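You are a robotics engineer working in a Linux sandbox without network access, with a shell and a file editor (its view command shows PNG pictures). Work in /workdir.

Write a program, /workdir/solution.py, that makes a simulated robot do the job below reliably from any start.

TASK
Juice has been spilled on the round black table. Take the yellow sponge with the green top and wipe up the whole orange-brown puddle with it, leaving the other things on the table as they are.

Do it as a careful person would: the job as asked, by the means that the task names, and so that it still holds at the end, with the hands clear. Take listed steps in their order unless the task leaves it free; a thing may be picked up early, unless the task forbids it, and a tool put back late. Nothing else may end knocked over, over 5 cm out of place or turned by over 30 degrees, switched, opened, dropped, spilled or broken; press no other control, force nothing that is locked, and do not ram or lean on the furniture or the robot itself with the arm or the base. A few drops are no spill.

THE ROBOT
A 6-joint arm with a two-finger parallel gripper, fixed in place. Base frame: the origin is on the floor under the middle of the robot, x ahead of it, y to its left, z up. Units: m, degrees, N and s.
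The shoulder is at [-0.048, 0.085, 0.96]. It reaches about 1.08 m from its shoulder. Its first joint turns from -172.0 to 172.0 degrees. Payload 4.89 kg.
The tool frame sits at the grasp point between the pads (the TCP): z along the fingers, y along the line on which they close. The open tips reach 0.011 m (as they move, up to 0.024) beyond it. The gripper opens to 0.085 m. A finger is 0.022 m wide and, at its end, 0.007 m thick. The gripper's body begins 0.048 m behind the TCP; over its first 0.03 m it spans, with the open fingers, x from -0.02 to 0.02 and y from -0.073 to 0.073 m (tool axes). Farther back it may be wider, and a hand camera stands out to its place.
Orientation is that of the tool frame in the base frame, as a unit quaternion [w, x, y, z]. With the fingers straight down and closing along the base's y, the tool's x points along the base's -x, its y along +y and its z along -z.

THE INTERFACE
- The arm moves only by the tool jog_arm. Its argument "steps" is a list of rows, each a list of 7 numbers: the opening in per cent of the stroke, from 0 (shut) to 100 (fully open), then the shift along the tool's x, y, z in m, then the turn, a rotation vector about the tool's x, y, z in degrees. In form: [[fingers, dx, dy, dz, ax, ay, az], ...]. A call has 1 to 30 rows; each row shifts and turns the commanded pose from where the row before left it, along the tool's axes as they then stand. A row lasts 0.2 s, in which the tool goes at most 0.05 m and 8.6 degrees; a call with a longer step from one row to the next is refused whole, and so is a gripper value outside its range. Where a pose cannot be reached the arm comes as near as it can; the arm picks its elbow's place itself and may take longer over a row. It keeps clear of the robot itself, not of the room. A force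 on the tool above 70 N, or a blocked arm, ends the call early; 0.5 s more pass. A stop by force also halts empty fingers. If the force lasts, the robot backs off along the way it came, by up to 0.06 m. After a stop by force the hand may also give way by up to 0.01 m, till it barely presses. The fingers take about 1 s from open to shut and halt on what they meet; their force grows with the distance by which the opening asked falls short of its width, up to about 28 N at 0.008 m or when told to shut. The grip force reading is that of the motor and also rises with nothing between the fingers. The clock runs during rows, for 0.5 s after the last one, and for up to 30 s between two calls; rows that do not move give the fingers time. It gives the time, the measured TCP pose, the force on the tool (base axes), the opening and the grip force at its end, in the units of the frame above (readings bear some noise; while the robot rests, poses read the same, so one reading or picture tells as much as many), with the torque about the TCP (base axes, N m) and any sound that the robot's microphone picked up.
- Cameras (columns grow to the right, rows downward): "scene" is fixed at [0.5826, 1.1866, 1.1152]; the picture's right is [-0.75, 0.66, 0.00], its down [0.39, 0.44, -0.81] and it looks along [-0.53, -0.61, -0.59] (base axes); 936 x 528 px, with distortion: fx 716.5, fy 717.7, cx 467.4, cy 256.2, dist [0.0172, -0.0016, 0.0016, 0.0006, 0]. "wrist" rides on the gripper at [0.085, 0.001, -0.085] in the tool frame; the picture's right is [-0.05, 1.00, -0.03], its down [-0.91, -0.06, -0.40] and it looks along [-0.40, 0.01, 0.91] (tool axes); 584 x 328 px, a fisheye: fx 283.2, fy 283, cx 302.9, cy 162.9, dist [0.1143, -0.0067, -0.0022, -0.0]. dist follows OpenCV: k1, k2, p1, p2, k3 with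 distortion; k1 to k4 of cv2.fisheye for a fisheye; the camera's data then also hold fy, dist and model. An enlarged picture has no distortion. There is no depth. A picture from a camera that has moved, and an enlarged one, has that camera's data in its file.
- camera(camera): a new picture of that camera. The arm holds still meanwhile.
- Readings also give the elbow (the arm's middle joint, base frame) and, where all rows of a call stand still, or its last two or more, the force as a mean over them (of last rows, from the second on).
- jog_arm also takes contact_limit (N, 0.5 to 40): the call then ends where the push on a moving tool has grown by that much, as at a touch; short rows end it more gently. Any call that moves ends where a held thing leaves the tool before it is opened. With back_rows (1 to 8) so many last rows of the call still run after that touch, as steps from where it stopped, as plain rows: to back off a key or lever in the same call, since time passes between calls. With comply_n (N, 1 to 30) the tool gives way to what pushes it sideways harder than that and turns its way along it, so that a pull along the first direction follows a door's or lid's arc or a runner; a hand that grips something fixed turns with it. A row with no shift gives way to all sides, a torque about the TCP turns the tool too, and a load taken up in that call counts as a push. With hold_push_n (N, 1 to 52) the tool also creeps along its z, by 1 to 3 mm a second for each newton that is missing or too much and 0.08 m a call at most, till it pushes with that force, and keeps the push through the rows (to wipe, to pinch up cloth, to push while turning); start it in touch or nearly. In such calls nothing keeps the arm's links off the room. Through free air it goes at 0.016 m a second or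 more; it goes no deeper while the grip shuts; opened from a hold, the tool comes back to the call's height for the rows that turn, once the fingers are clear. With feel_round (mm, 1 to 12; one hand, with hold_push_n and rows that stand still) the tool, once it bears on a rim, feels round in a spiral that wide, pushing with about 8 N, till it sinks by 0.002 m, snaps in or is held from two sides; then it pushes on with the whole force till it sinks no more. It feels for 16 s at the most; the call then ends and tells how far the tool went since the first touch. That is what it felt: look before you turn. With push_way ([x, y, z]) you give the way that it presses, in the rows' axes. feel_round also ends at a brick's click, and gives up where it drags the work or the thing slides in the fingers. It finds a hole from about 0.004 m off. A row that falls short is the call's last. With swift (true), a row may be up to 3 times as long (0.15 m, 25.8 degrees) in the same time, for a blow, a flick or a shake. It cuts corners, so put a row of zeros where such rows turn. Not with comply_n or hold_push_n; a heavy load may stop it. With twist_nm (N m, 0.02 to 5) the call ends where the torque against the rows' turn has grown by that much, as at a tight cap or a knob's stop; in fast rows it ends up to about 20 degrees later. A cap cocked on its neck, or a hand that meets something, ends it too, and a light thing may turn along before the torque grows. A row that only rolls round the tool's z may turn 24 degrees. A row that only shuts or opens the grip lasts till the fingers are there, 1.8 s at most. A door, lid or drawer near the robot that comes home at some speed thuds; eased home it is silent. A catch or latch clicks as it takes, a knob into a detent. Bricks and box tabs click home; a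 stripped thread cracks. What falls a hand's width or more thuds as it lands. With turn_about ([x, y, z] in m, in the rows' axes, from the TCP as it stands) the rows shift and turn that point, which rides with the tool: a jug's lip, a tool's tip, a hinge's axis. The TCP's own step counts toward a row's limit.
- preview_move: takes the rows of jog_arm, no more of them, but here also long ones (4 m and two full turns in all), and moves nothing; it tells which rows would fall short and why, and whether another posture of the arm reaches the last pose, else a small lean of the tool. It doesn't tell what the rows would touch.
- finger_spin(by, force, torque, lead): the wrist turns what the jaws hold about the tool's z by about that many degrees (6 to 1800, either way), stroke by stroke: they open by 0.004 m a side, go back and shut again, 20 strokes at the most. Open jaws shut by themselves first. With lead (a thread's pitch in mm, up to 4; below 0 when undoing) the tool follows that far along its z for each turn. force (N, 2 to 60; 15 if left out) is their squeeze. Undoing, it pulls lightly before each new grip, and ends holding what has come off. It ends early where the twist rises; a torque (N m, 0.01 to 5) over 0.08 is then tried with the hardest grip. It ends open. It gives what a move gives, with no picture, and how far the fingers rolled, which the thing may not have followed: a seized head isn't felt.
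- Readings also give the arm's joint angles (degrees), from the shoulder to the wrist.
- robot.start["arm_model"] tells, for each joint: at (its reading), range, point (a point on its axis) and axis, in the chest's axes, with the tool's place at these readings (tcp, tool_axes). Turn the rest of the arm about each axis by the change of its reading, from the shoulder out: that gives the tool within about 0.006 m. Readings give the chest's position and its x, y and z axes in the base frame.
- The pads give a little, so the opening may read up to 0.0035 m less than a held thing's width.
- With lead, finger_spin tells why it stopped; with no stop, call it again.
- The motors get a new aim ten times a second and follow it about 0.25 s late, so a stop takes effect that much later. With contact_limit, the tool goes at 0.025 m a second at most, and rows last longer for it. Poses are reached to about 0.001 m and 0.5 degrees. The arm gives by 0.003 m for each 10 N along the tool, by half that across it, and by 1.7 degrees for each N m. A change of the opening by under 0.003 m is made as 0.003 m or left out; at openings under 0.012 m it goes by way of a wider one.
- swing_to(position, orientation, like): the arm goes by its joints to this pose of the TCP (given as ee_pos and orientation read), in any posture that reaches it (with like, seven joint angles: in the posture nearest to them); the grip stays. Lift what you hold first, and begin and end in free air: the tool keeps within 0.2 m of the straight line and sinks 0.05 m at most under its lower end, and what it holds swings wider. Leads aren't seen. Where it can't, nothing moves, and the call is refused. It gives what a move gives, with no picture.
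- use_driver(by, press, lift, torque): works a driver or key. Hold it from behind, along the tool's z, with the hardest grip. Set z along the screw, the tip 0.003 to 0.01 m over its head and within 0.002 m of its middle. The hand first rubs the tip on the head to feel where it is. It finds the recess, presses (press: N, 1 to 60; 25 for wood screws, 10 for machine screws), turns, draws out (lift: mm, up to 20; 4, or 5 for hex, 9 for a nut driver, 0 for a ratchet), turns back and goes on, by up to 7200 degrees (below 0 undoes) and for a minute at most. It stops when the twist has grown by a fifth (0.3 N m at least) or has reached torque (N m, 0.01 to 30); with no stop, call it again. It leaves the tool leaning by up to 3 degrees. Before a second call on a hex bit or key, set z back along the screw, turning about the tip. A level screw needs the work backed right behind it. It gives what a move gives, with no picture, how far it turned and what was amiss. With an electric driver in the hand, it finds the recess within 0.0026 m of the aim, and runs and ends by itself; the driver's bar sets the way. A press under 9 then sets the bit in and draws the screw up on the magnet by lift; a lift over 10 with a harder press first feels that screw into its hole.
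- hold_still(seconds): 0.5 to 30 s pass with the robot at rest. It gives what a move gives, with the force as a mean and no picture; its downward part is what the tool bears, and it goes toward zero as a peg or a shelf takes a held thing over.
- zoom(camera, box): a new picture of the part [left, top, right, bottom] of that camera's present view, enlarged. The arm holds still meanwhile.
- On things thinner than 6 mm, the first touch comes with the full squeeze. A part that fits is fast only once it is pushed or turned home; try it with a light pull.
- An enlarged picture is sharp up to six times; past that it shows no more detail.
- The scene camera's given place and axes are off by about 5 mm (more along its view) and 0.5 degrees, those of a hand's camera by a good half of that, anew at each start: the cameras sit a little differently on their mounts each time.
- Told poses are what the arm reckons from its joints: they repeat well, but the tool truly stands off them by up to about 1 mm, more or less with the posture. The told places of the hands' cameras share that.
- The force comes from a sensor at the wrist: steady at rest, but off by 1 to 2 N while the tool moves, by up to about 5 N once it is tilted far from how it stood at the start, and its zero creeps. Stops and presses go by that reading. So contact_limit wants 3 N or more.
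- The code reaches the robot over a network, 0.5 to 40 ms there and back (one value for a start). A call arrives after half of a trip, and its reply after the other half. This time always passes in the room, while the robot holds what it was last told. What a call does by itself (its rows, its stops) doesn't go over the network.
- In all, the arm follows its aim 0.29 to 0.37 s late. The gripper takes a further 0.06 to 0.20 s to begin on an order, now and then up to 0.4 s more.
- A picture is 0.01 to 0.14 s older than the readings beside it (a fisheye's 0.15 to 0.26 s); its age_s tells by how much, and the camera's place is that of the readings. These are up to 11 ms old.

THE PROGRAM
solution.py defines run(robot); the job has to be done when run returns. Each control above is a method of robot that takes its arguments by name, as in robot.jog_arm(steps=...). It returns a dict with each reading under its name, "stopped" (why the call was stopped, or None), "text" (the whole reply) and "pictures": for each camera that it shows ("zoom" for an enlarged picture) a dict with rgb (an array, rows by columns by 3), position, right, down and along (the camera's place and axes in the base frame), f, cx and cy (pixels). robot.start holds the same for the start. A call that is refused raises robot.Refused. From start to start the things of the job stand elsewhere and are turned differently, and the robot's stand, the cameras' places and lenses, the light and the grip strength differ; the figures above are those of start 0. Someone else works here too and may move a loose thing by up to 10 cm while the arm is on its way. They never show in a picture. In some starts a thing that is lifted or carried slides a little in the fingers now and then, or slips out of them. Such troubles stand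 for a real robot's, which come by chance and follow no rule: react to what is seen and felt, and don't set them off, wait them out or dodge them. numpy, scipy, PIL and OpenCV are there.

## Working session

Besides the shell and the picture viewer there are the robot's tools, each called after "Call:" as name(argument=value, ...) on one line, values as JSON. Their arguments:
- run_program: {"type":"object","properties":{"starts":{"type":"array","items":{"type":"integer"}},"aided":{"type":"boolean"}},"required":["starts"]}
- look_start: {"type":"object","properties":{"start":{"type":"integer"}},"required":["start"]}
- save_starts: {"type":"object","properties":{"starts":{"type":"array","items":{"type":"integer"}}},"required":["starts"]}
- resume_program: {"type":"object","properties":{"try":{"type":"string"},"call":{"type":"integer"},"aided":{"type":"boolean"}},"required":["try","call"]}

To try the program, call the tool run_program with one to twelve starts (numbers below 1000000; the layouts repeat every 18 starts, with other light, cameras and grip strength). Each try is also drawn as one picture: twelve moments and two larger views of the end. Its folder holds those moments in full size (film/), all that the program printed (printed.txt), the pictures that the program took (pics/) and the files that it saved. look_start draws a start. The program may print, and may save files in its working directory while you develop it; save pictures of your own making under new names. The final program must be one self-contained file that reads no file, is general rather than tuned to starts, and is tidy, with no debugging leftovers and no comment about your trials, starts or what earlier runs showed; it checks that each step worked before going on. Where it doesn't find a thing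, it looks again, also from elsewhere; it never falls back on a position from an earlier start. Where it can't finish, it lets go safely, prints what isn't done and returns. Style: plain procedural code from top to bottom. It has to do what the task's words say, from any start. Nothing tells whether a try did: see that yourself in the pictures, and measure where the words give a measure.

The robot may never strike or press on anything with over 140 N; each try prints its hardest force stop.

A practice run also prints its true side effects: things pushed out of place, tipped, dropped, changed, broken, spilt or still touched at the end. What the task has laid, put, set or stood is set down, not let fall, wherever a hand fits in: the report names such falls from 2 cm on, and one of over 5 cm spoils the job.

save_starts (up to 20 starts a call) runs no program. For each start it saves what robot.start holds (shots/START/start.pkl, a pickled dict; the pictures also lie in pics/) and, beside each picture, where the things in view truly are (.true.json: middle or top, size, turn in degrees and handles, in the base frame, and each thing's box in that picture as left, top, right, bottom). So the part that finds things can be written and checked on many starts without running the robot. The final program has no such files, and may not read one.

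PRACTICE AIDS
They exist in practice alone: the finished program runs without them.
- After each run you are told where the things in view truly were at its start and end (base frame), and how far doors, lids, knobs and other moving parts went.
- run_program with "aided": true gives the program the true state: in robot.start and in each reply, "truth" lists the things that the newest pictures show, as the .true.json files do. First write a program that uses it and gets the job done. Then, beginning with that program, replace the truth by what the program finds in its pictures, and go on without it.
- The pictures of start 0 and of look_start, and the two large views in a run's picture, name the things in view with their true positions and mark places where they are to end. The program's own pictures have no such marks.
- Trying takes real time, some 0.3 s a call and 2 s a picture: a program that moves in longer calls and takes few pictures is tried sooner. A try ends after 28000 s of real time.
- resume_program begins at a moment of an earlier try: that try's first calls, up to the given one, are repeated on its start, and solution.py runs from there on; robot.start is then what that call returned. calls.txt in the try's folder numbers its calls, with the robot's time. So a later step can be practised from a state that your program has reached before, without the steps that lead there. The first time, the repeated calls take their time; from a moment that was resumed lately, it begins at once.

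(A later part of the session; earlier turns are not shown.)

View /workdir/pics/z.png

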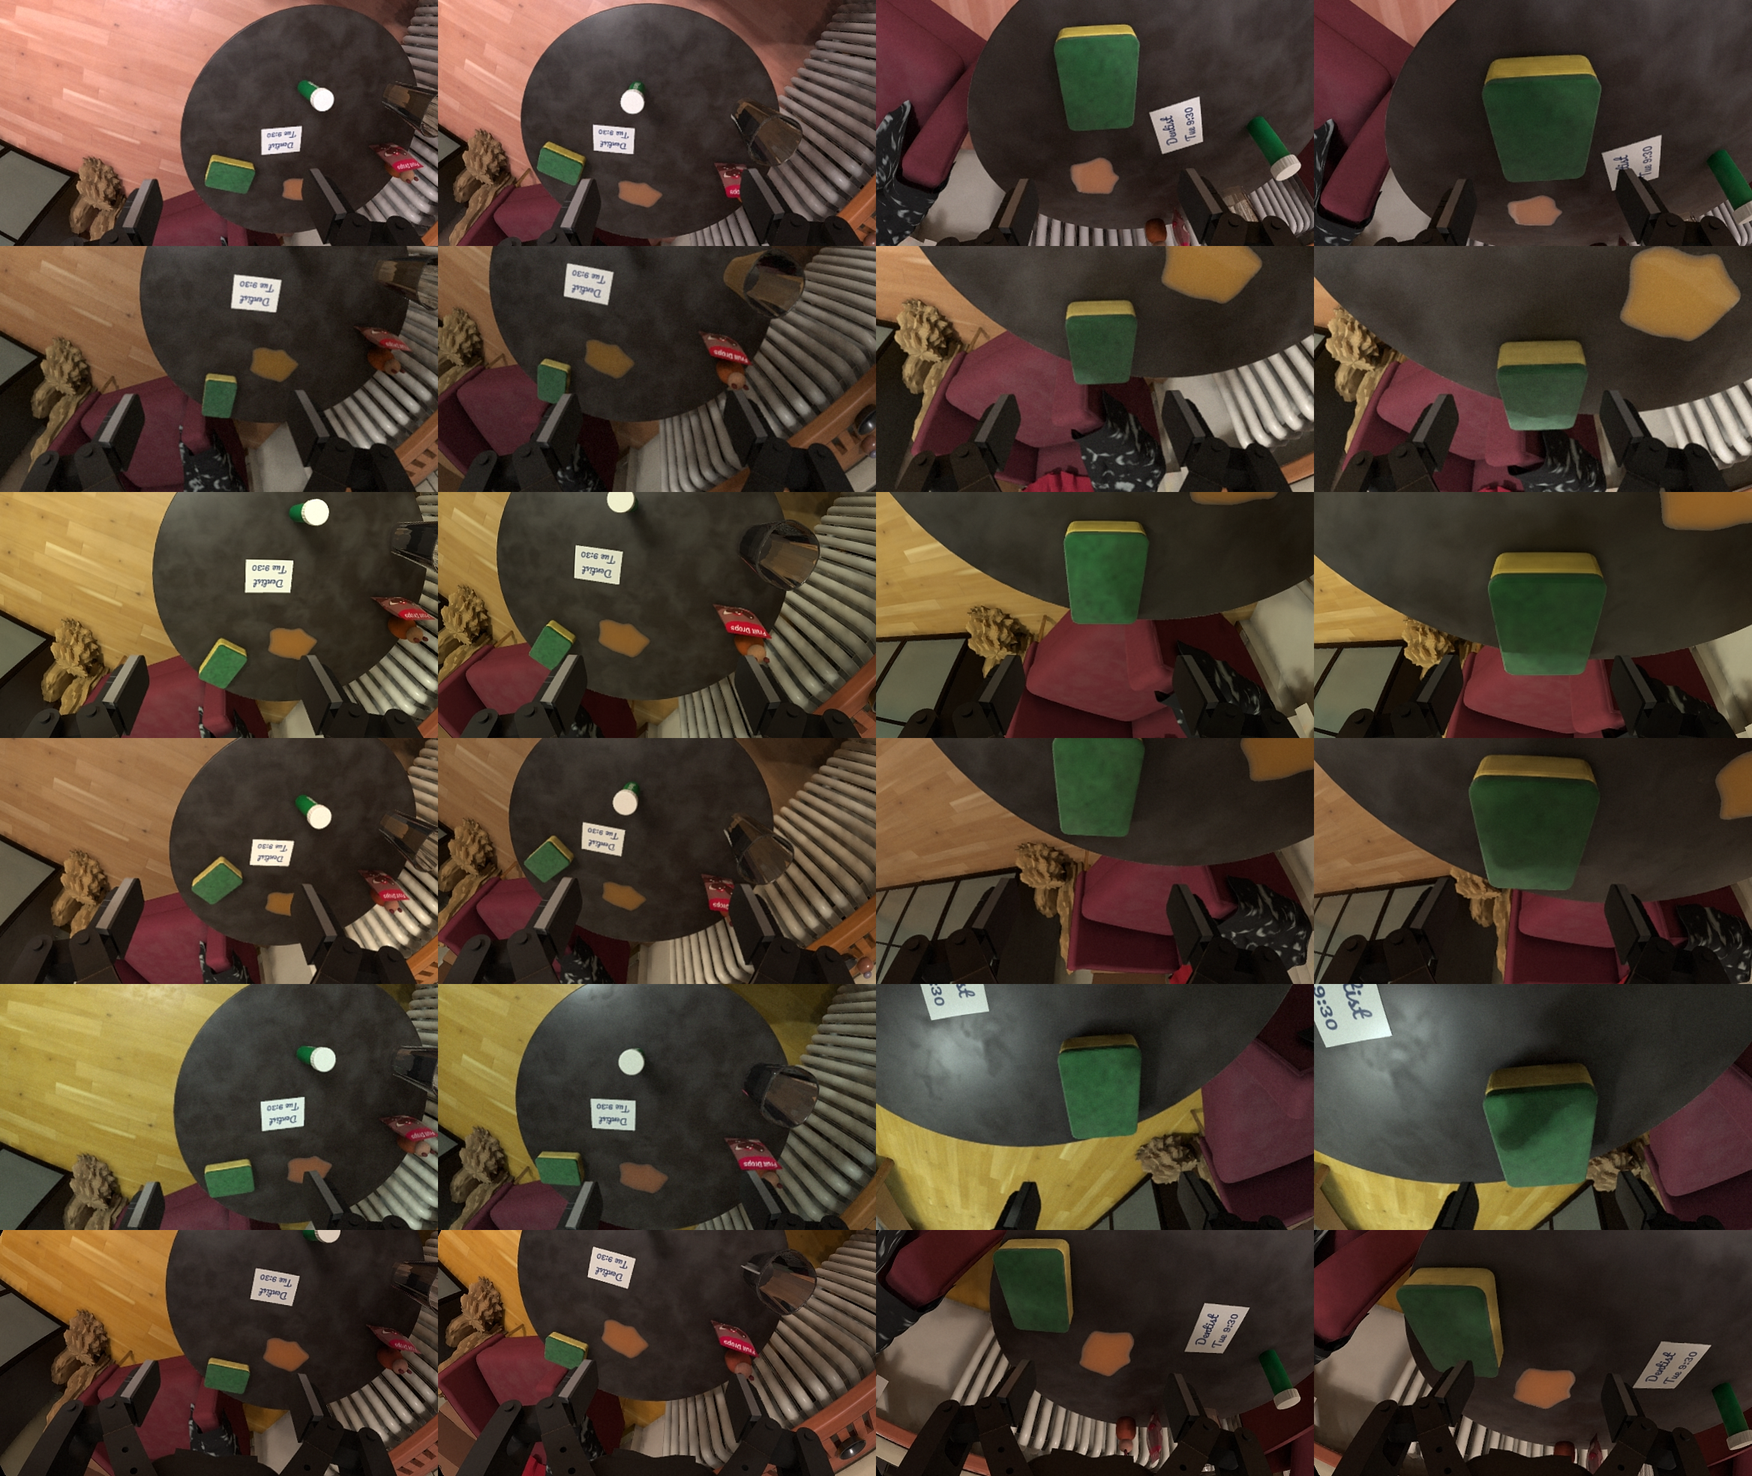

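```bash
cd /workdir && cat -n main.py
```

```text
     1	"""Wipe the spilt juice off the round table with the sponge.
     2	
     3	The cameras map the table top and the fingertips feel its height. The hand
     4	takes the sponge by its waist, leaning outward for reach, rubs it to and fro
     5	over the puddle, puts it back and looks whether any juice is left.
     6	
     7	A heading is the direction (degrees, base frame) in which the fingers lean.
     8	A place is a pair of a point (x, y) and a heading.
     9	"""
    10	import cv2
    11	import numpy as np
    12	from scipy import ndimage
    13	from scipy.spatial.transform import Rotation
    14	
    15	SPONGE_LENGTH, SPONGE_WIDTH, SPONGE_HEIGHT = 0.094, 0.0645, 0.032
    16	GREEN_LAYER = 0.005
    17	CELL = 0.002                  # side of a cell of the table map
    18	
    19	OPEN, HOLD, NUDGE = 100, 54, 35  # openings, per cent
    20	LEAN, NUDGE_LEAN, LOOK_LEAN = 22, 35, 10
    21	GRIP_HEIGHT = 0.030           # heights of the TCP over the table
    22	LOWEST_HEIGHT = 0.026
    23	TOUCH_HEIGHT = 0.037
    24	CARRY_HEIGHT = 0.052
    25	CLEAR_HEIGHT = 0.20
    26	
    27	WIPE_FORCE = 5.5
    28	WIPE_STEP = 0.008             # way per row while wiping
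    29	PASSES = 5                    # strokes along each lane
    30	ATTEMPTS = 10
    31	
    32	# Ground plans (along, across the heading) of the sponge with the fingertips,
    33	# and of the hand and its camera, which pass over flat things.
    34	SOLE = np.array([(u, v) for u in np.linspace(-0.047, 0.047, 7) for v in np.linspace(-0.032, 0.032, 5)]
    35	                + [(0, -0.05), (0, 0.05)])
    36	HAND = np.array([(u, v) for u in np.linspace(-0.14, 0.06, 11) for v in (-0.03, 0, 0.03)]
    37	                + [(u, v) for u in (-0.05, -0.025, 0) for v in (-0.075, -0.05, 0.05, 0.075)])
    38	
    39	
    40	# ---------------------------------------------------------------- geometry
    41	
    42	def axes(heading):
    43	    """Rows: the level unit vectors along and to the left of a heading."""
    44	    c, s = np.cos(np.radians(heading)), np.sin(np.radians(heading))
    45	    return np.array([[c, s], [-s, c]])
    46	
    47	
    48	def bearing(vector):
    49	    return np.degrees(np.arctan2(vector[1], vector[0]))
    50	
    51	
    52	def nearest_way(line, heading):
    53	    """Of the two headings along a line, the one nearer to the given heading."""
    54	    return heading + (line - heading + 90) % 180 - 90
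    55	
    56	
    57	def attitude(heading, lean):
    58	    return Rotation.from_euler("ZXY", [heading + 180, 180, -lean], degrees=True)
    59	
    60	
    61	def grid_about(centre, half):
    62	    ticks = np.arange(-half, half, CELL)
    63	    return np.dstack(np.meshgrid(centre[0] + ticks, centre[1] + ticks))
    64	
    65	
    66	def grow(mask, cells):
    67	    kernel = cv2.getStructuringElement(cv2.MORPH_ELLIPSE, (2 * cells + 1, 2 * cells + 1))
    68	    return cv2.dilate(mask.astype(np.uint8), kernel) > 0
    69	
    70	
    71	def shrink(mask, cells):
    72	    return ~grow(~mask, cells)
    73	
    74	
    75	def blobs(mask, least):
    76	    """The connected parts of a mask with at least so many cells, largest first."""
    77	    _, labels, stats, _ = cv2.connectedComponentsWithStats(mask.astype(np.uint8))
    78	    areas = stats[:, cv2.CC_STAT_AREA]
    79	    return [labels == i for i in 1 + np.argsort(-areas[1:]) if areas[i] >= least]
    80	
    81	
    82	# --------------------------------------------------------------------- arm
    83	
    84	def measure_links(start):
    85	    """The arm's pivot and link lengths, from the robot's own model."""
    86	    model = start["arm_model"]
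    87	    point, axis = np.array(model["point"]), np.array(model["axis"])
    88	    upper, fore = (np.linalg.norm(np.cross(point[j] - point[i], axis[1])) for i, j in ((1, 3), (3, 4)))
    89	    return {"pivot": start["chest position"] + point[0] @ np.array(start["chest axes"]),
    90	            "stretch": upper + fore,
    91	            "side": (point[5] - point[0]) @ axis[1],
    92	            "wrist": abs((point[6] - point[5]) @ axis[5]),
    93	            "hand": (model["tcp"] - point[5]) @ axis[6]}
    94	
    95	
    96	def outward(arm, xy):
    97	    return bearing(xy - arm["links"]["pivot"][:2])
    98	
    99	
   100	def in_reach(arm, place, z, lean=LEAN, spare=0.006):
   101	    """Whether the TCP gets to this place with the elbow still a little bent."""
   102	    links = arm["links"]
   103	    fingers = attitude(place[1], lean).apply([0, 0, 1])
   104	    wrist = np.r_[place[0], z] - links["hand"] * fingers - links["pivot"]
   105	    skew = np.degrees(np.arcsin(np.clip(links["side"] / np.linalg.norm(wrist[:2]), -1, 1)))
   106	    across = np.r_[axes(bearing(wrist) - skew)[1], 0]
   107	    link = np.cross(fingers, across)
   108	    forearm_end = wrist - links["side"] * across - links["wrist"] * link / np.linalg.norm(link)
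   109	    return np.linalg.norm(forearm_end) < links["stretch"] - spare
   110	
   111	
   112	def pose(arm):
   113	    w, x, y, z = arm["now"]["orientation"]
   114	    return np.array(arm["now"]["ee_pos"]), Rotation.from_quat([x, y, z, w])
   115	
   116	
   117	def hand_heading(arm):
   118	    return bearing(pose(arm)[1].apply([-1, 0, 0]))
   119	
   120	
   121	def jog(arm, rows, **options):
   122	    """Run rows, then rest for steady readings. True if nothing stopped them."""
   123	    rows = [[float(v) for v in (arm["opening"], *row)] for row in rows + [np.zeros(6)] * 2]
   124	    for first in range(0, len(rows), 30):
   125	        arm["now"] = arm["robot"].jog_arm(steps=rows[first:first + 30], **options)
   126	        if arm["now"]["stopped"]:
   127	            return False
   128	    return True
   129	
   130	
   131	def move(arm, points, goal=None, step=0.04, **options):
   132	    """Go straight from point to point, turning to the goal attitude on the first leg."""
   133	    here, turned = pose(arm)
   134	    goal = turned if goal is None else goal
   135	    rows = []
   136	    for point in np.atleast_2d(points):
   137	        turn = (turned.inv() * goal).as_rotvec(degrees=True)
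   138	        count = int(max(np.linalg.norm(point - here) / step, np.linalg.norm(turn) / 8)) + 1
   139	        for _ in range(count):
   140	            rows.append(np.r_[turned.inv().apply(point - here), turn] / count)
   141	            turned = turned * Rotation.from_rotvec(turn / count, degrees=True)
   142	        here = point
   143	    return jog(arm, rows, **options)
   144	
   145	
   146	def move_to_height(arm, z, **options):
   147	    return move(arm, np.r_[pose(arm)[0][:2], z], **options)
   148	
   149	
   150	def set_opening(arm, opening):
   151	    arm["opening"] = opening
   152	    jog(arm, [np.zeros(6)])
   153	
   154	
   155	def travel(arm, table, point, goal):
   156	    """Take the empty hand to a pose by a way that is clear of all on the table."""
   157	    here = pose(arm)[0]
   158	    level = table["z"] + CLEAR_HEIGHT
   159	    free = here[2] > level - 0.01 or move_to_height(arm, level)
   160	    if not (free and move(arm, [np.r_[point[:2], max(point[2], level)], point], goal)):
   161	        raise RuntimeError(f"the arm was stopped on its way ({arm['now']['stopped']})")
   162	
   163	
   164	# ---------------------------------------------------------------- pictures
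   165	
   166	def project(picture, points):
   167	    """Base-frame points to pixels."""
   168	    offset = points - picture["position"]
   169	    x, y, z = (offset @ picture[name] for name in ("right", "down", "along"))
   170	    k = picture["dist"]
   171	    if picture["model"] == "fisheye":
   172	        radius = np.hypot(x, y) + 1e-9
   173	        angle = np.arctan2(radius, z)
   174	        scale = angle * np.polyval([*k[::-1], 1], np.minimum(angle, 1.5) ** 2) / radius
   175	        u, v = x * scale, y * scale
   176	    else:
   177	        x, y = (np.clip(side / np.maximum(z, 1e-6), -2, 2) for side in (x, y))
   178	        square = x * x + y * y
   179	        scale = np.polyval([k[4], k[1], k[0], 1], np.minimum(square, 2))
   180	        u = x * scale + 2 * k[2] * x * y + k[3] * (square + 2 * x * x)
   181	        v = y * scale + 2 * k[3] * x * y + k[2] * (square + 2 * y * y)
   182	    return np.stack([picture["cx"] + picture["f"] * u, picture["cy"] + picture["fy"] * v], -1)
   183	
   184	
   185	def slopes(picture, pixels):
   186	    """How far the pixels' rays run in x and y for each metre that they sink."""
   187	    matrix = np.array([[picture["f"], 0, picture["cx"]], [0, picture["fy"], picture["cy"]], [0, 0, 1]])
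   188	    lens = cv2.fisheye if picture["model"] == "fisheye" else cv2
   189	    flat = lens.undistortPoints(pixels.astype(float)[:, None], matrix, np.array(picture["dist"], float))[:, 0]
   190	    rays = flat @ np.array([picture["right"], picture["down"]]) + picture["along"]
   191	    return rays[:, :2] / np.maximum(-rays[:, 2:], 0.01)
   192	
   193	
   194	def silhouette(picture, corners):
   195	    mask = np.zeros(picture["rgb"].shape[:2], np.uint8)
   196	    cv2.fillConvexPoly(mask, cv2.convexHull(project(picture, np.array(corners)).astype(np.int32)), 1)
   197	    return mask > 0
   198	
   199	
   200	def take_picture(arm, camera):
   201	    """A picture with its tints (log red/green, log green/blue, log brightness) and the fingers' mask."""
   202	    picture = dict(arm["robot"].camera(camera=camera)["pictures"][camera])
   203	    red, green, blue = cv2.split(np.log(cv2.GaussianBlur(picture["rgb"].astype(np.float32), (0, 0), 0.8) + 6))
   204	    picture["tints"] = np.dstack([red - green, green - blue, (red + green + blue) / 3])
   205	    picture["fingers"] = np.zeros(red.shape, bool)
   206	    if camera == "wrist":
   207	        here, turned = pose(arm)
   208	        profile = ((0.036, 0.018), (0.058, 0.018), (0.08, -0.035), (0.08, -0.07), (0, -0.07), (0, -0.045))
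   209	        for side in (-1, 1):
   210	            for part in (profile[:4], profile[2:]):
   211	                corners = [(x, side * y, z) for x in (-0.017, 0.017) for y, z in (*part, (0.036, -0.025))]
   212	                picture["fingers"] |= silhouette(picture, here + turned.apply(corners))
   213	    return picture
   214	
   215	
   216	def top_view(picture, grid, z, sponge=None):
   217	    """The picture's tints laid on a level plane, and where neither fingers nor sponge hide that plane."""
   218	    hidden = picture["fingers"]
   219	    if sponge:
   220	        rim = sponge_corners(sponge, 0.005)
   221	        hidden = hidden | silhouette(picture, [(*xy, z + h) for xy in rim for h in (0, SPONGE_HEIGHT + 0.003)])
   222	    pixels = project(picture, np.dstack([grid, np.full(grid.shape[:2], z)])).astype(np.float32)
   223	    tints = cv2.remap(picture["tints"], pixels, None, cv2.INTER_LINEAR, borderMode=cv2.BORDER_REPLICATE)
   224	    return tints, cv2.remap((~hidden).astype(np.uint8), pixels, None, cv2.INTER_NEAREST) > 0
   225	
   226	
   227	def look_from_two_sides(arm, table, target, height, swing=0):
   228	    """Two wrist pictures of a point of the table, taken side by side."""
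   229	    heading = outward(arm, target) + swing
   230	    pictures = []
   231	    for side in (-1, 1):
   232	        xy = target + np.array([0.055 - 0.42 * height, side * (0.25 * height + 0.02)]) @ axes(heading)
   233	        travel(arm, table, np.r_[xy, table["z"] + height], attitude(heading, LOOK_LEAN))
   234	        pictures.append(take_picture(arm, "wrist"))
   235	    return pictures
   236	
   237	
   238	# ---------------------------------------------------------- finding things
   239	
   240	def sponge_corners(sponge, margin):
   241	    half = np.array([SPONGE_LENGTH, SPONGE_WIDTH]) / 2 + margin
   242	    return sponge["xy"] + (half * [(1, 1), (1, -1), (-1, -1), (-1, 1)]) @ axes(sponge["line"])
   243	
   244	
   245	def green_patches(picture, level):
   246	    green = np.minimum(-picture["tints"][..., 0], picture["tints"][..., 1]) > level
   247	    return blobs(grow(shrink(green, 2), 2), 250)
   248	
   249	
   250	def outline(mask):
   251	    contours, _ = cv2.findContours(mask.astype(np.uint8), cv2.RETR_EXTERNAL, cv2.CHAIN_APPROX_NONE)
   252	    return max(contours, key=len)[:, 0]
   253	
   254	
   255	def find_sponge(picture, table_z=None):
   256	    """The green patch most like the sponge's top, or None. Its size tells the height that it stands on."""
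   257	    found = []
   258	    for level in (0.07, 0.13, 0.2, 0.28):
   259	        for patch in green_patches(picture, level):
   260	            if patch[[0, -1]].any() or patch[:, [0, -1]].any():
   261	                continue
   262	            rim = slopes(picture, outline(patch)).astype(np.float32)
   263	            box = cv2.boxPoints(cv2.minAreaRect(rim))
   264	            line = bearing(max(box[1] - box[0], box[2] - box[1], key=np.linalg.norm))
   265	            normals = np.r_[axes(line), -axes(line)]
   266	            sides = (rim @ normals.T).max(0)
   267	            length, width = sides[:2] + sides[2:]
   268	            lower = GREEN_LAYER * (sides < 0)  # a side that faces the camera shows its lower edge
   269	            depth = (SPONGE_LENGTH + SPONGE_WIDTH - sides @ lower) / sides.sum()
   270	            z = picture["position"][2] - depth - SPONGE_HEIGHT
   271	            misfit = (abs(np.log(length / width * SPONGE_WIDTH / SPONGE_LENGTH))
   272	                      + 3 * max(0, 0.95 - cv2.contourArea(rim) / (length * width)))
   273	            if misfit < 0.25 and (z > 0.2 if table_z is None else abs(z - table_z) < 0.02 + 0.12 * depth):
   274	                xy = picture["position"][:2] + sides * (depth + lower) @ normals / 2
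   275	                found.append({"xy": xy, "line": line, "z": z, "misfit": misfit})
   276	    return min(found, key=lambda sponge: sponge["misfit"], default=None)
   277	
   278	
   279	def find_sponge_on(pictures, z):
   280	    """The sponge in the best of these pictures, placed on a table of known height, or None."""
   281	    found = []
   282	    for picture in pictures:
   283	        sponge = find_sponge(picture, z)
   284	        if sponge:
   285	            eye, above = picture["position"][:2], picture["position"][2] - SPONGE_HEIGHT
   286	            found.append({**sponge, "z": z, "xy": eye + (sponge["xy"] - eye) * (above - z) / (above - sponge["z"])})
   287	    return min(found, key=lambda sponge: sponge["misfit"], default=None)
   288	
   289	
   290	def same_pose(seen, sponge):
   291	    return (seen is not None and np.linalg.norm(seen["xy"] - sponge["xy"]) < 0.02
   292	            and abs(nearest_way(seen["line"], sponge["line"]) - sponge["line"]) < 15)
   293	
   294	
   295	def find_rim(picture, inside, z):
   296	    """Centre and radius of the round edge that encloses a point at this height, or None."""
   297	    grid = grid_about(inside, 0.64)
   298	    tints, seen = top_view(picture, grid, z)
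< truncated lines 300-435 >
...ambda red, yellow, light: (red > 0.035) & (yellow > 0.02) & (red + yellow > 0.1))
   435	    drops, _ = in_all_views(views, lambda red, yellow, light: (red > 0.08) & (yellow > 0.04) & (red + yellow > 0.24))
   436	    return np.any([np.zeros_like(spill), *blobs(film & area, 20), *blobs(drops & area, 3)], axis=0)
   437	
   438	
   439	# ---------------------------------------------------------------- planning
   440	
   441	def room_maps(table, avoid=False):
   442	    """Signed distances to what the sponge has to keep off, and to what the hand has to."""
   443	    return [CELL * (ndimage.distance_transform_edt(~mask) - ndimage.distance_transform_edt(mask))
   444	            if mask.any() else np.ones(mask.shape) for mask in (table["things"] | avoid, table["tall"])]
   445	
   446	
   447	def clearance(table, room, place):
   448	    gaps = []
   449	    for plan, distances in zip((SOLE, HAND), room):
   450	        cells = np.rint((place[0] + plan @ axes(place[1]) - table["grid"][0, 0]) / CELL).astype(int)
   451	        columns, rows = np.clip(cells, 0, len(distances) - 1).T
   452	        gaps.append(distances[rows, columns].min())
   453	    return min(gaps)
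   454	
   455	
   456	def free_place(arm, table, wish, avoid, gap, turns=(0,), spare=0.006):
   457	    """The free and reachable place on the table that is nearest to the wished one."""
   458	    room = room_maps(table, avoid)
   459	    ticks = np.arange(-50, 51) * 0.005
   460	    changes = np.stack(np.meshgrid(ticks, ticks, turns), -1).reshape(-1, 3)
   461	    for change in changes[np.argsort(np.linalg.norm(changes * [1, 1, 0.0017], axis=1))]:
   462	        place = wish[0] + change[:2], wish[1] + change[2]
   463	        if (on_table(table, place[0], 0.045) and clearance(table, room, place) > gap
   464	                and in_reach(arm, place, table["z"] + GRIP_HEIGHT, spare=spare)):
   465	            return place
   466	    raise RuntimeError("there is no free place on the table")
   467	
   468	
   469	def plan_grasp(arm, table, sponge, spare=0.006):
   470	    """The place from which the fingers take the sponge by its waist, or None if it is out of reach."""
   471	    out = outward(arm, sponge["xy"])
   472	    off = (nearest_way(sponge["line"], hand_heading(arm)) - out + 180) % 360 - 180
   473	    places = []
   474	    for angle in (off, off - np.copysign(180, off)):
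   475	        for short, skew in ((0, 0), (0.006, 6)):
   476	            place = sponge["xy"] - short * axes(out + angle)[0], out + angle - np.clip(angle, -skew, skew)
   477	            if abs(angle) < 115 and in_reach(arm, place, table["z"] + GRIP_HEIGHT, spare=spare):
   478	                places.append(place)
   479	    room = room_maps(table)[1:] * 2
   480	    return max(places, key=lambda place: min(clearance(table, room, place), 0.02), default=None)
   481	
   482	
   483	def plan_strokes(arm, table, dirty):
   484	    """A heading, and lanes across it (pairs of ends) along which the sponge sweeps all the dirty area."""
   485	    points = table["grid"][dirty]
   486	    room = room_maps(table)
   487	    plans = []
   488	    for margin in (0.022, 0.014, 0.006):
   489	        for turn in (0, 15, -15, 30, -30, 45, -45, 60, -60):
   490	            heading = outward(arm, points.mean(0)) + turn
   491	            local = points @ axes(heading).T
   492	            middle = (local.min(0) + local.max(0)) / 2
   493	            half = np.maximum(np.ptp(local, axis=0) / 2 + margin - [SPONGE_LENGTH / 2, 0.005], [0.005, 0.03])
   494	            offsets = np.linspace(-half[0], half[0], int(2 * half[0] / 0.06) + 2)
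   495	            lanes = (middle + [[(u, -half[1]), (u, half[1])] for u in offsets]) @ axes(heading)
   496	            spots = np.linspace(lanes[:, 0], lanes[:, 1], 7).reshape(-1, 2)
   497	            if all(on_table(table, xy, 0.015) and in_reach(arm, (xy, heading), table["z"] + GRIP_HEIGHT)
   498	                   for xy in spots):
   499	                plans.append((min(0.012, *(clearance(table, room, (xy, heading)) for xy in spots)), heading, lanes))
   500	    gap, heading, lanes = max(plans, key=lambda plan: plan[0], default=(-np.inf, None, None))
   501	    if gap < -0.01:
   502	        raise RuntimeError("the juice is out of reach or hemmed in by other things")
   503	    return heading, lanes
   504	
   505	
   506	# ------------------------------------------------------------------- steps
   507	
   508	def feel_table(arm, table, sponge):
   509	    """Touch a bare spot with the fingertips and note the table's height. True if it agrees with the pictures."""
   510	    wish = table["centre"], outward(arm, table["centre"])
   511	    xy, heading = free_place(arm, table, wish, table["juice"] | covered_by(table, sponge), 0.012, spare=0.02)
   512	    travel(arm, table, np.r_[xy, table["seen_z"] + 0.065], attitude(heading, LEAN))
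   513	    if move_to_height(arm, table["seen_z"] - 0.01, step=0.0027, contact_limit=4):
   514	        return False
   515	    here, turned = pose(arm)
   516	    z = here[2] + turned.apply([0.011, 0, 0.011])[2]
   517	    if abs(z - table["seen_z"]) > 0.02:
   518	        return False
   519	    table["z"] = z
   520	    return True
   521	
   522	
   523	def press(arm, force, unloaded, first, lowest):
   524	    """Sink to a first height, then in small steps till the hand bears with this force. Returns the force reached."""
   525	    z = first
   526	    for _ in range(12):
   527	        move_to_height(arm, z, step=0.005)
   528	        load, z = arm["now"]["wrist_force"][2] - unloaded, pose(arm)[0][2]
   529	        if load > force - 0.7 or z < lowest + 0.001:
   530	            break
   531	        z = max(lowest, z - np.clip((force - load) / 800, 0.0015, 0.005))
   532	    return load
   533	
   534	
   535	def look_at_sponge(arm, table, place):
   536	    travel(arm, table, np.r_[place[0] - 0.03 * axes(place[1])[0], table["z"] + 0.12], attitude(place[1], LEAN))
   537	    return find_sponge(take_picture(arm, "wrist"), table["seen_z"])
   538	
   539	
   540	def draw_nearer(arm, table, sponge):
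   541	    """Slide a sponge that is too far out to be gripped into reach, with the fingertips on its far half.
   542	
   543	    Each pull is shorter than the way that would tip the sponge over.
   544	    """
   545	    set_opening(arm, NUDGE)
   546	    top, bite, before = table["z"] + SPONGE_HEIGHT, 0.018, None
   547	    for _ in range(8):
   548	        out = outward(arm, sponge["xy"])
   549	        sponge = look_at_sponge(arm, table, (sponge["xy"], out))
   550	        if sponge is None or plan_grasp(arm, table, sponge, spare=0.018):
   551	            break
   552	        if before is not None and np.linalg.norm(sponge["xy"] - before) < 0.01:
   553	            bite = min(bite + 0.005, 0.03)
   554	        before = sponge["xy"]
   555	        goal, _ = free_place(arm, table, (before, nearest_way(sponge["line"], out)), table["juice"], 0.005, spare=0.03)
   556	        pull = 0.03 * axes(bearing(goal - before))[0]
   557	        spots = [before + reach * axes(out)[0] for reach in np.linspace(bite, 0, 7)]
   558	        spots = [xy for xy in spots if in_reach(arm, (xy, out), top + 0.017, NUDGE_LEAN, 0.002)]
   559	        if not spots:
   560	            raise RuntimeError("the sponge is out of reach")
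   561	        move(arm, np.r_[spots[0], top + 0.04], attitude(out, NUDGE_LEAN), step=0.02)
   562	        if press(arm, 4, arm["now"]["wrist_force"][2], top + 0.023, top + 0.01) > 1.5:
   563	            move(arm, pose(arm)[0] + np.r_[pull, 0], step=0.005)
   564	        move_to_height(arm, top + 0.07, step=0.01)
   565	    set_opening(arm, OPEN)
   566	
   567	
   568	def close_in(arm, table, sponge):
   569	    """Look at the sponge from near by and from just above. Returns it as last seen, or None if it has gone."""
   570	    place = plan_grasp(arm, table, sponge)
   571	    if place is None:
   572	        return sponge
   573	    seen = look_at_sponge(arm, table, place)
   574	    if not same_pose(seen, sponge):
   575	        return None
   576	    if not move(arm, np.r_[place[0], table["z"] + 0.075], attitude(place[1], LEAN), step=0.02):
   577	        return None
   578	    last = find_sponge(take_picture(arm, "wrist"), table["seen_z"])
   579	    return last if same_pose(last, seen) else None
   580	
   581	
   582	def seat_in_hand(arm):
   583	    """How far the held sponge's near end shows behind the TCP, or None if the fingers hold no sponge."""
   584	    if arm["now"]["grasp_force"] < 1.5:
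   585	        return None
   586	    picture = take_picture(arm, "wrist")
   587	    here, along = pose(arm)[0], axes(hand_heading(arm))[0]
   588	    column, row = project(picture, here - np.r_[0.015 * along, 0]).astype(int)
   589	    for patch in green_patches(picture, 0.17):
   590	        if patch[row - 15:row + 15, column - 15:column + 15].any():
   591	            rim = picture["position"][:2] + slopes(picture, outline(patch)) * (picture["position"][2] - here[2])
   592	            return -((rim - here[:2]) @ along).min()
   593	    return None
   594	
   595	
   596	def pick_up(arm, table, place):
   597	    """Grip the sponge and lift it off the table. Returns its seat in the hand, or None."""
   598	    xy, goal = place[0], attitude(place[1], LEAN)
   599	    for _ in range(3):
   600	        move(arm, np.r_[xy, table["z"] + 0.06], goal, step=0.015)
   601	        unloaded = np.array(arm["now"]["wrist_torque"])
   602	        if move(arm, np.r_[xy, table["z"] + GRIP_HEIGHT], goal, step=0.004, contact_limit=3):
   603	            set_opening(arm, HOLD)
   604	            move_to_height(arm, table["z"] + CARRY_HEIGHT, step=0.008)
   605	            seat = seat_in_hand(arm)
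   606	            return seat if seat and 0.035 < seat < 0.08 else None
   607	        # A finger came down on the sponge: the torque tells to which side to step.
   608	        along, left = axes(place[1])
   609	        xy = xy + 0.008 * left * np.sign((arm["now"]["wrist_torque"] - unloaded)[:2] @ along)
   610	        move_to_height(arm, table["z"] + 0.06, step=0.015)
   611	    return None
   612	
   613	
   614	def carry(arm, table, place):
   615	    """Bring the sponge over a place, low unless something tall is in the way. True if it is still held."""
   616	    here = pose(arm)[0]
   617	    turn = (hand_heading(arm) - place[1] + 180) % 360 - 180
   618	    room = room_maps(table)[1:] * 2
   619	    way = zip(np.linspace(here[:2], place[0], 15), np.linspace(place[1] + turn, place[1], 15))
   620	    gaps = [clearance(table, room, passed) for passed in way]
   621	    low = table["z"] + CARRY_HEIGHT
   622	    level = low if min(gaps) >= min(0.015, gaps[0], gaps[-1]) else table["z"] + CLEAR_HEIGHT
   623	    return (move_to_height(arm, level, step=0.012)
   624	            and move(arm, [np.r_[place[0], level], np.r_[place[0], low]], attitude(place[1], LEAN), step=0.02)
   625	            and arm["now"]["grasp_force"] > 1.5)
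   626	
   627	
   628	def wipe(arm, table, dirty, seat):
   629	    """Rub the sponge over the dirty area. True if it bore on the table and kept its seat throughout."""
   630	    heading, lanes = plan_strokes(arm, table, dirty)
   631	    if not carry(arm, table, (lanes[0][0], heading)):
   632	        return False
   633	    unloaded, lowest = arm["now"]["wrist_force"][2], table["z"] + LOWEST_HEIGHT
   634	    load = press(arm, WIPE_FORCE, unloaded, table["z"] + TOUCH_HEIGHT, lowest)
   635	    z = pose(arm)[0][2]
   636	    for stroke, lane in enumerate(list(lanes) * PASSES):
   637	        if load < 1.5 or arm["now"]["grasp_force"] < 1.5:
   638	            return False
   639	        z = max(lowest, z + np.clip((load - WIPE_FORCE) / 2500, -0.002, 0.002))
   640	        ends = lane[::-1] if stroke % 2 else lane
   641	        if not move(arm, np.c_[ends, [z, z]], attitude(heading, LEAN), step=WIPE_STEP):
   642	            return False
   643	        load = arm["now"]["wrist_force"][2] - unloaded
   644	    move_to_height(arm, table["z"] + CARRY_HEIGHT, step=0.008)
   645	    seat_after = seat_in_hand(arm)
   646	    return seat_after is not None and abs(seat_after - seat) < 0.015
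   647	
   648	
   649	def let_go(arm, table):
   650	    """Set down whatever the fingers hold, open them and raise the hand."""
   651	    if arm["opening"] == HOLD and arm["now"]["grasp_force"] > 1.5:
   652	        move_to_height(arm, table["z"] + CARRY_HEIGHT, step=0.015)
   653	        press(arm, 3, arm["now"]["wrist_force"][2], table["z"] + TOUCH_HEIGHT, table["z"] + GRIP_HEIGHT)
   654	    set_opening(arm, OPEN)
   655	    move_to_height(arm, max(pose(arm)[0][2], table["z"] + CLEAR_HEIGHT), step=0.02)
   656	
   657	
   658	def clean_table(arm, table):
   659	    sponge = survey(arm, table, want_puddle=True)
   660	    spill = dirty = whole_puddle(table, sponge)
   661	    felt, wiped, home = False, False, None
   662	    for attempt in range(ATTEMPTS):
   663	        if attempt:
   664	            sponge = survey(arm, table)
   665	            dirty = dirty | (table["juice"] & grow(spill, 35))
   666	            spill = spill | dirty
   667	        felt = felt or feel_table(arm, table, sponge)
   668	        sponge = felt and close_in(arm, table, sponge)
   669	        if not sponge:
   670	            continue
   671	        place = plan_grasp(arm, table, sponge)
   672	        lying = sponge["xy"], nearest_way(sponge["line"], place[1] if place else outward(arm, sponge["xy"]))
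   673	        if place is None:
   674	            home = home or lying
   675	            draw_nearer(arm, table, sponge)
   676	            continue
   677	
   678	        seat = pick_up(arm, table, place)
   679	        back_home = False
   680	        if seat:
   681	            home = home or lying
   682	            wiped = wiped or wipe(arm, table, dirty, seat)
   683	            rest = free_place(arm, table, home, spill, -0.003, turns=(0, 10, -10, 20, -20))
   684	            back_home = arm["now"]["grasp_force"] > 1.5 and carry(arm, table, rest)
   685	        let_go(arm, table)
   686	
   687	        if wiped and back_home:
   688	            dirty = juice_left(arm, table, spill)
   689	            if not dirty.any():
   690	                return
   691	            wiped = False
   692	    raise RuntimeError("the sponge is not back in its place" if wiped else "juice is left on the table")
   693	
   694	
   695	def run(robot):
   696	    arm = {"robot": robot, "now": robot.start, "opening": OPEN, "links": measure_links(robot.start)}
   697	    table = None
   698	    try:
   699	        table = find_table(arm)
   700	        clean_table(arm, table)
   701	        print("The juice is wiped up and the sponge is back on the table.")
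   702	    except (RuntimeError, robot.Refused) as trouble:
   703	        if table:
   704	            let_go(arm, table)
   705	        print(f"The wiping is not finished: {trouble}.")
```

```bash
cd /workdir && cat dev/trace.py dev/insp.py dev/mont.py dev/geo.py; ls runs
```

```text
# ---- dev tracing
import pickle as _pk, time as _tm
np.set_printoptions(precision=4,suppress=True,linewidth=200)
_LOG=[]
def _fmt(v):
    if isinstance(v,np.ndarray) and v.size>20: return f'<{v.shape} sum {v.sum():.0f}>'
    if isinstance(v,dict): return '{'+', '.join(f'{k}:{_fmt(x)}' for k,x in v.items() if k not in('grid',))+'}'
    if isinstance(v,(tuple,list)): return '('+', '.join(_fmt(x) for x in v)+')'
    if isinstance(v,(float,np.floating)): return f'{v:.4f}'
    return str(v).replace('\n','')
def _wrap(name):
    f=globals()[name]
    def g(*a,**k):
        r=f(*a,**k)
        if name=='jog':
            n=a[0]['now']; print('   jog',n['time'],n['ee_pos'],'F',n['wrist_force'],'T',n['wrist_torque'],'w',n['gripper_width'],'g',n['grasp_force'],'el',n['joint angles'][3],n['stopped'] or '', [l for l in n['text'].split('\n') if 'sound' in l or 'heard' in l or 'short' in l] or '')
        elif name=='take_picture':
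            _LOG.append(({x:y for x,y in r.items() if x not in('tints','fingers')},{x:a[0]['now'][x] for x in('ee_pos','orientation','grasp_force')}))
        else:
            print(name,'->',_fmt(r), _fmt(a[1]) if name in('survey','feel_table') else '')
        return r
    globals()[name]=g
for _n in 'jog take_picture find_table survey feel_table close_in plan_grasp plan_strokes free_place draw_nearer pick_up seat_in_hand carry press wipe let_go juice_left whole_puddle'.split(): _wrap(_n)
_run=run
def run(robot):
    try: _run(robot)
    finally:
        _pk.dump(_LOG,open('log.pkl','wb'))
import builtins as _b
_F=[]
def print(*a):
    _F.append(' '.join(str(x) for x in a))
    if _F[-1].startswith('The '): _b.print(_F[-1])
    open('trace.txt','w').write('\n'.join(_F)+'\n')
import sys,pickle,re; sys.path.insert(0,'/workdir')
import numpy as np, cv2, main as M
from PIL import Image
class Fake:
    def __init__(s,p): s.p=p
    def camera(s,camera): return {'pictures':{camera:s.p}}
def pics(run):
    out=[]
    for p,now in pickle.load(open(f'/workdir/runs/{run}/log.pkl','rb')):
        q=M.take_picture({'robot':Fake(p),'now':now},'wrist' if p['model']=='fisheye' else 'scene'); q['now']=now; out.append(q)
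    return out
def setup(run):
    P=pics(run)
    sp=M.find_sponge(P[0]); rim=M.find_rim(P[0],sp['xy'],sp['z'])
    T={'centre':rim[0],'radius':rim[1],'z':sp['z'],'grid':M.grid_about(rim[0],.42)}
    T['seen_z']=M.matching_height(T,P[1:3]); T['centre'],T['radius']=M.find_rim(P[1],T['centre'],T['seen_z'])
    sp=M.find_sponge_on(P[1:3],T['seen_z']); M.map_table(T,P[1:3],sp)
    spill=M.whole_puddle(T,sp)
    k=[i for i,p in enumerate(P) if i>2 and abs(p['now']['ee_pos'][2]-T['seen_z']-.2)<.03]
    return P,T,spill,[P[i:i+2] for i in k[::2]]
if __name__=='__main__':
    rows=[]
    for run in sys.argv[1:]:
        P,T,spill,ins=setup(run); pp=ins[0]
        M.look_from_two_sides=lambda *a,**k:pp
        left=M.juice_left(None,T,spill)
        r,c=np.argwhere(spill).mean(0).astype(int); sl=np.s_[r-80:r+80,c-100:c+100]
        row=[]
        for p in pp:
            uv=M.project(p,np.dstack([T['grid'],np.full(spill.shape,T['seen_z'])])).astype(np.float32)
            im=np.clip(cv2.remap(p['rgb'],uv,None,1)*1.7,0,255).astype(np.uint8)
            t,seen=M.table_views(T,[p],None,M.grow(spill,35))[0]
            ch=np.clip(128+700*np.dstack([t[...,0],0*t[...,0],-t[...,1]]),0,255).astype(np.uint8)
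            for x in(im,ch):
                for m,col in((spill,(0,255,255)),(left,(255,0,255)),(T['tall'],(255,255,255))): x[M.grow(m,2)&~M.grow(m,1)]=col
                row.append(x[sl][::-1])
        rows.append(np.hstack(row))
    Image.fromarray(cv2.resize(np.vstack(rows),None,fx=2,fy=2)).save('/workdir/pics/z.png')
import sys
from PIL import Image, ImageDraw
out,cols,w=sys.argv[1],int(sys.argv[2]),int(sys.argv[3]); fs=sys.argv[4:]
ims=[Image.open(f).convert('RGB') for f in fs]
ims=[i.resize((w,round(i.height*w/i.width)),Image.LANCZOS) for i in ims]
h=max(i.height for i in ims)
M=Image.new('RGB',(w*cols,h*((len(ims)+cols-1)//cols)))
for k,i in enumerate(ims):
    ImageDraw.Draw(i).text((3,3),fs[k].replace('runs/','').replace('pics/',''),fill=(0,255,255)); M.paste(i,(k%cols*w,k//cols*h))
M.save(out)
import pickle,json,numpy as np,cv2
def project(pic,P):
    d=np.asarray(P,float)-pic['position']
    x,y,z=d@pic['right'],d@pic['down'],d@pic['along']
    k=pic.get('dist'); m=pic.get('model')
    if m=='fisheye':
        r=np.hypot(x,y)+1e-12; t=np.arctan2(r,z)
        s=t*(1+k[0]*t**2+k[1]*t**4+k[2]*t**6+k[3]*t**8)/r
        u,v=x*s,y*s
    else:
        u,v=x/z,y/z
        if k is not None:
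            r2=u*u+v*v; s=1+k[0]*r2+k[1]*r2**2+k[4]*r2**3
            u,v=u*s+2*k[2]*u*v+k[3]*(r2+2*u*u), v*s+k[2]*(r2+2*v*v)+2*k[3]*u*v
    return np.stack([pic['cx']+pic['f']*u,pic['cy']+pic.get('fy',pic['f'])*v],-1)
def top(pic,z,c,half=0.35,res=0.001):
    n=int(2*half/res)
    g=(np.arange(n)+0.5)*res-half
    X,Y=np.meshgrid(c[0]+g,c[1]-g)
    uv=project(pic,np.stack([X,Y,np.full_like(X,z)],-1)).astype(np.float32)
    return cv2.remap(pic['rgb'],uv[...,0],uv[...,1],cv2.INTER_LINEAR),X,Y
def load(i):
    s=pickle.load(open(f'/workdir/shots/{i}/start.pkl','rb'))
    t={}
    for c in('scene','wrist'):
        for th in json.load(open(f'/workdir/shots/{i}/pics/000_{c}.true.json'))['things']: t[th['name']]=th
    return s,t
002_start0
003_start0
004_start0
004_start1
004_start2
004_start3
004_start4
004_start5
004_start6
004_start7
004_start8
005_start10
005_start11
005_start12
005_start13
005_start14
005_start15
005_start16
005_start17
005_start9
007_start0
007_start15
008_start15
009_start1
009_start11
009_start13
009_start14
009_start15
009_start16
009_start2
009_start3
009_start4
009_start5
009_start7
009_start9
```

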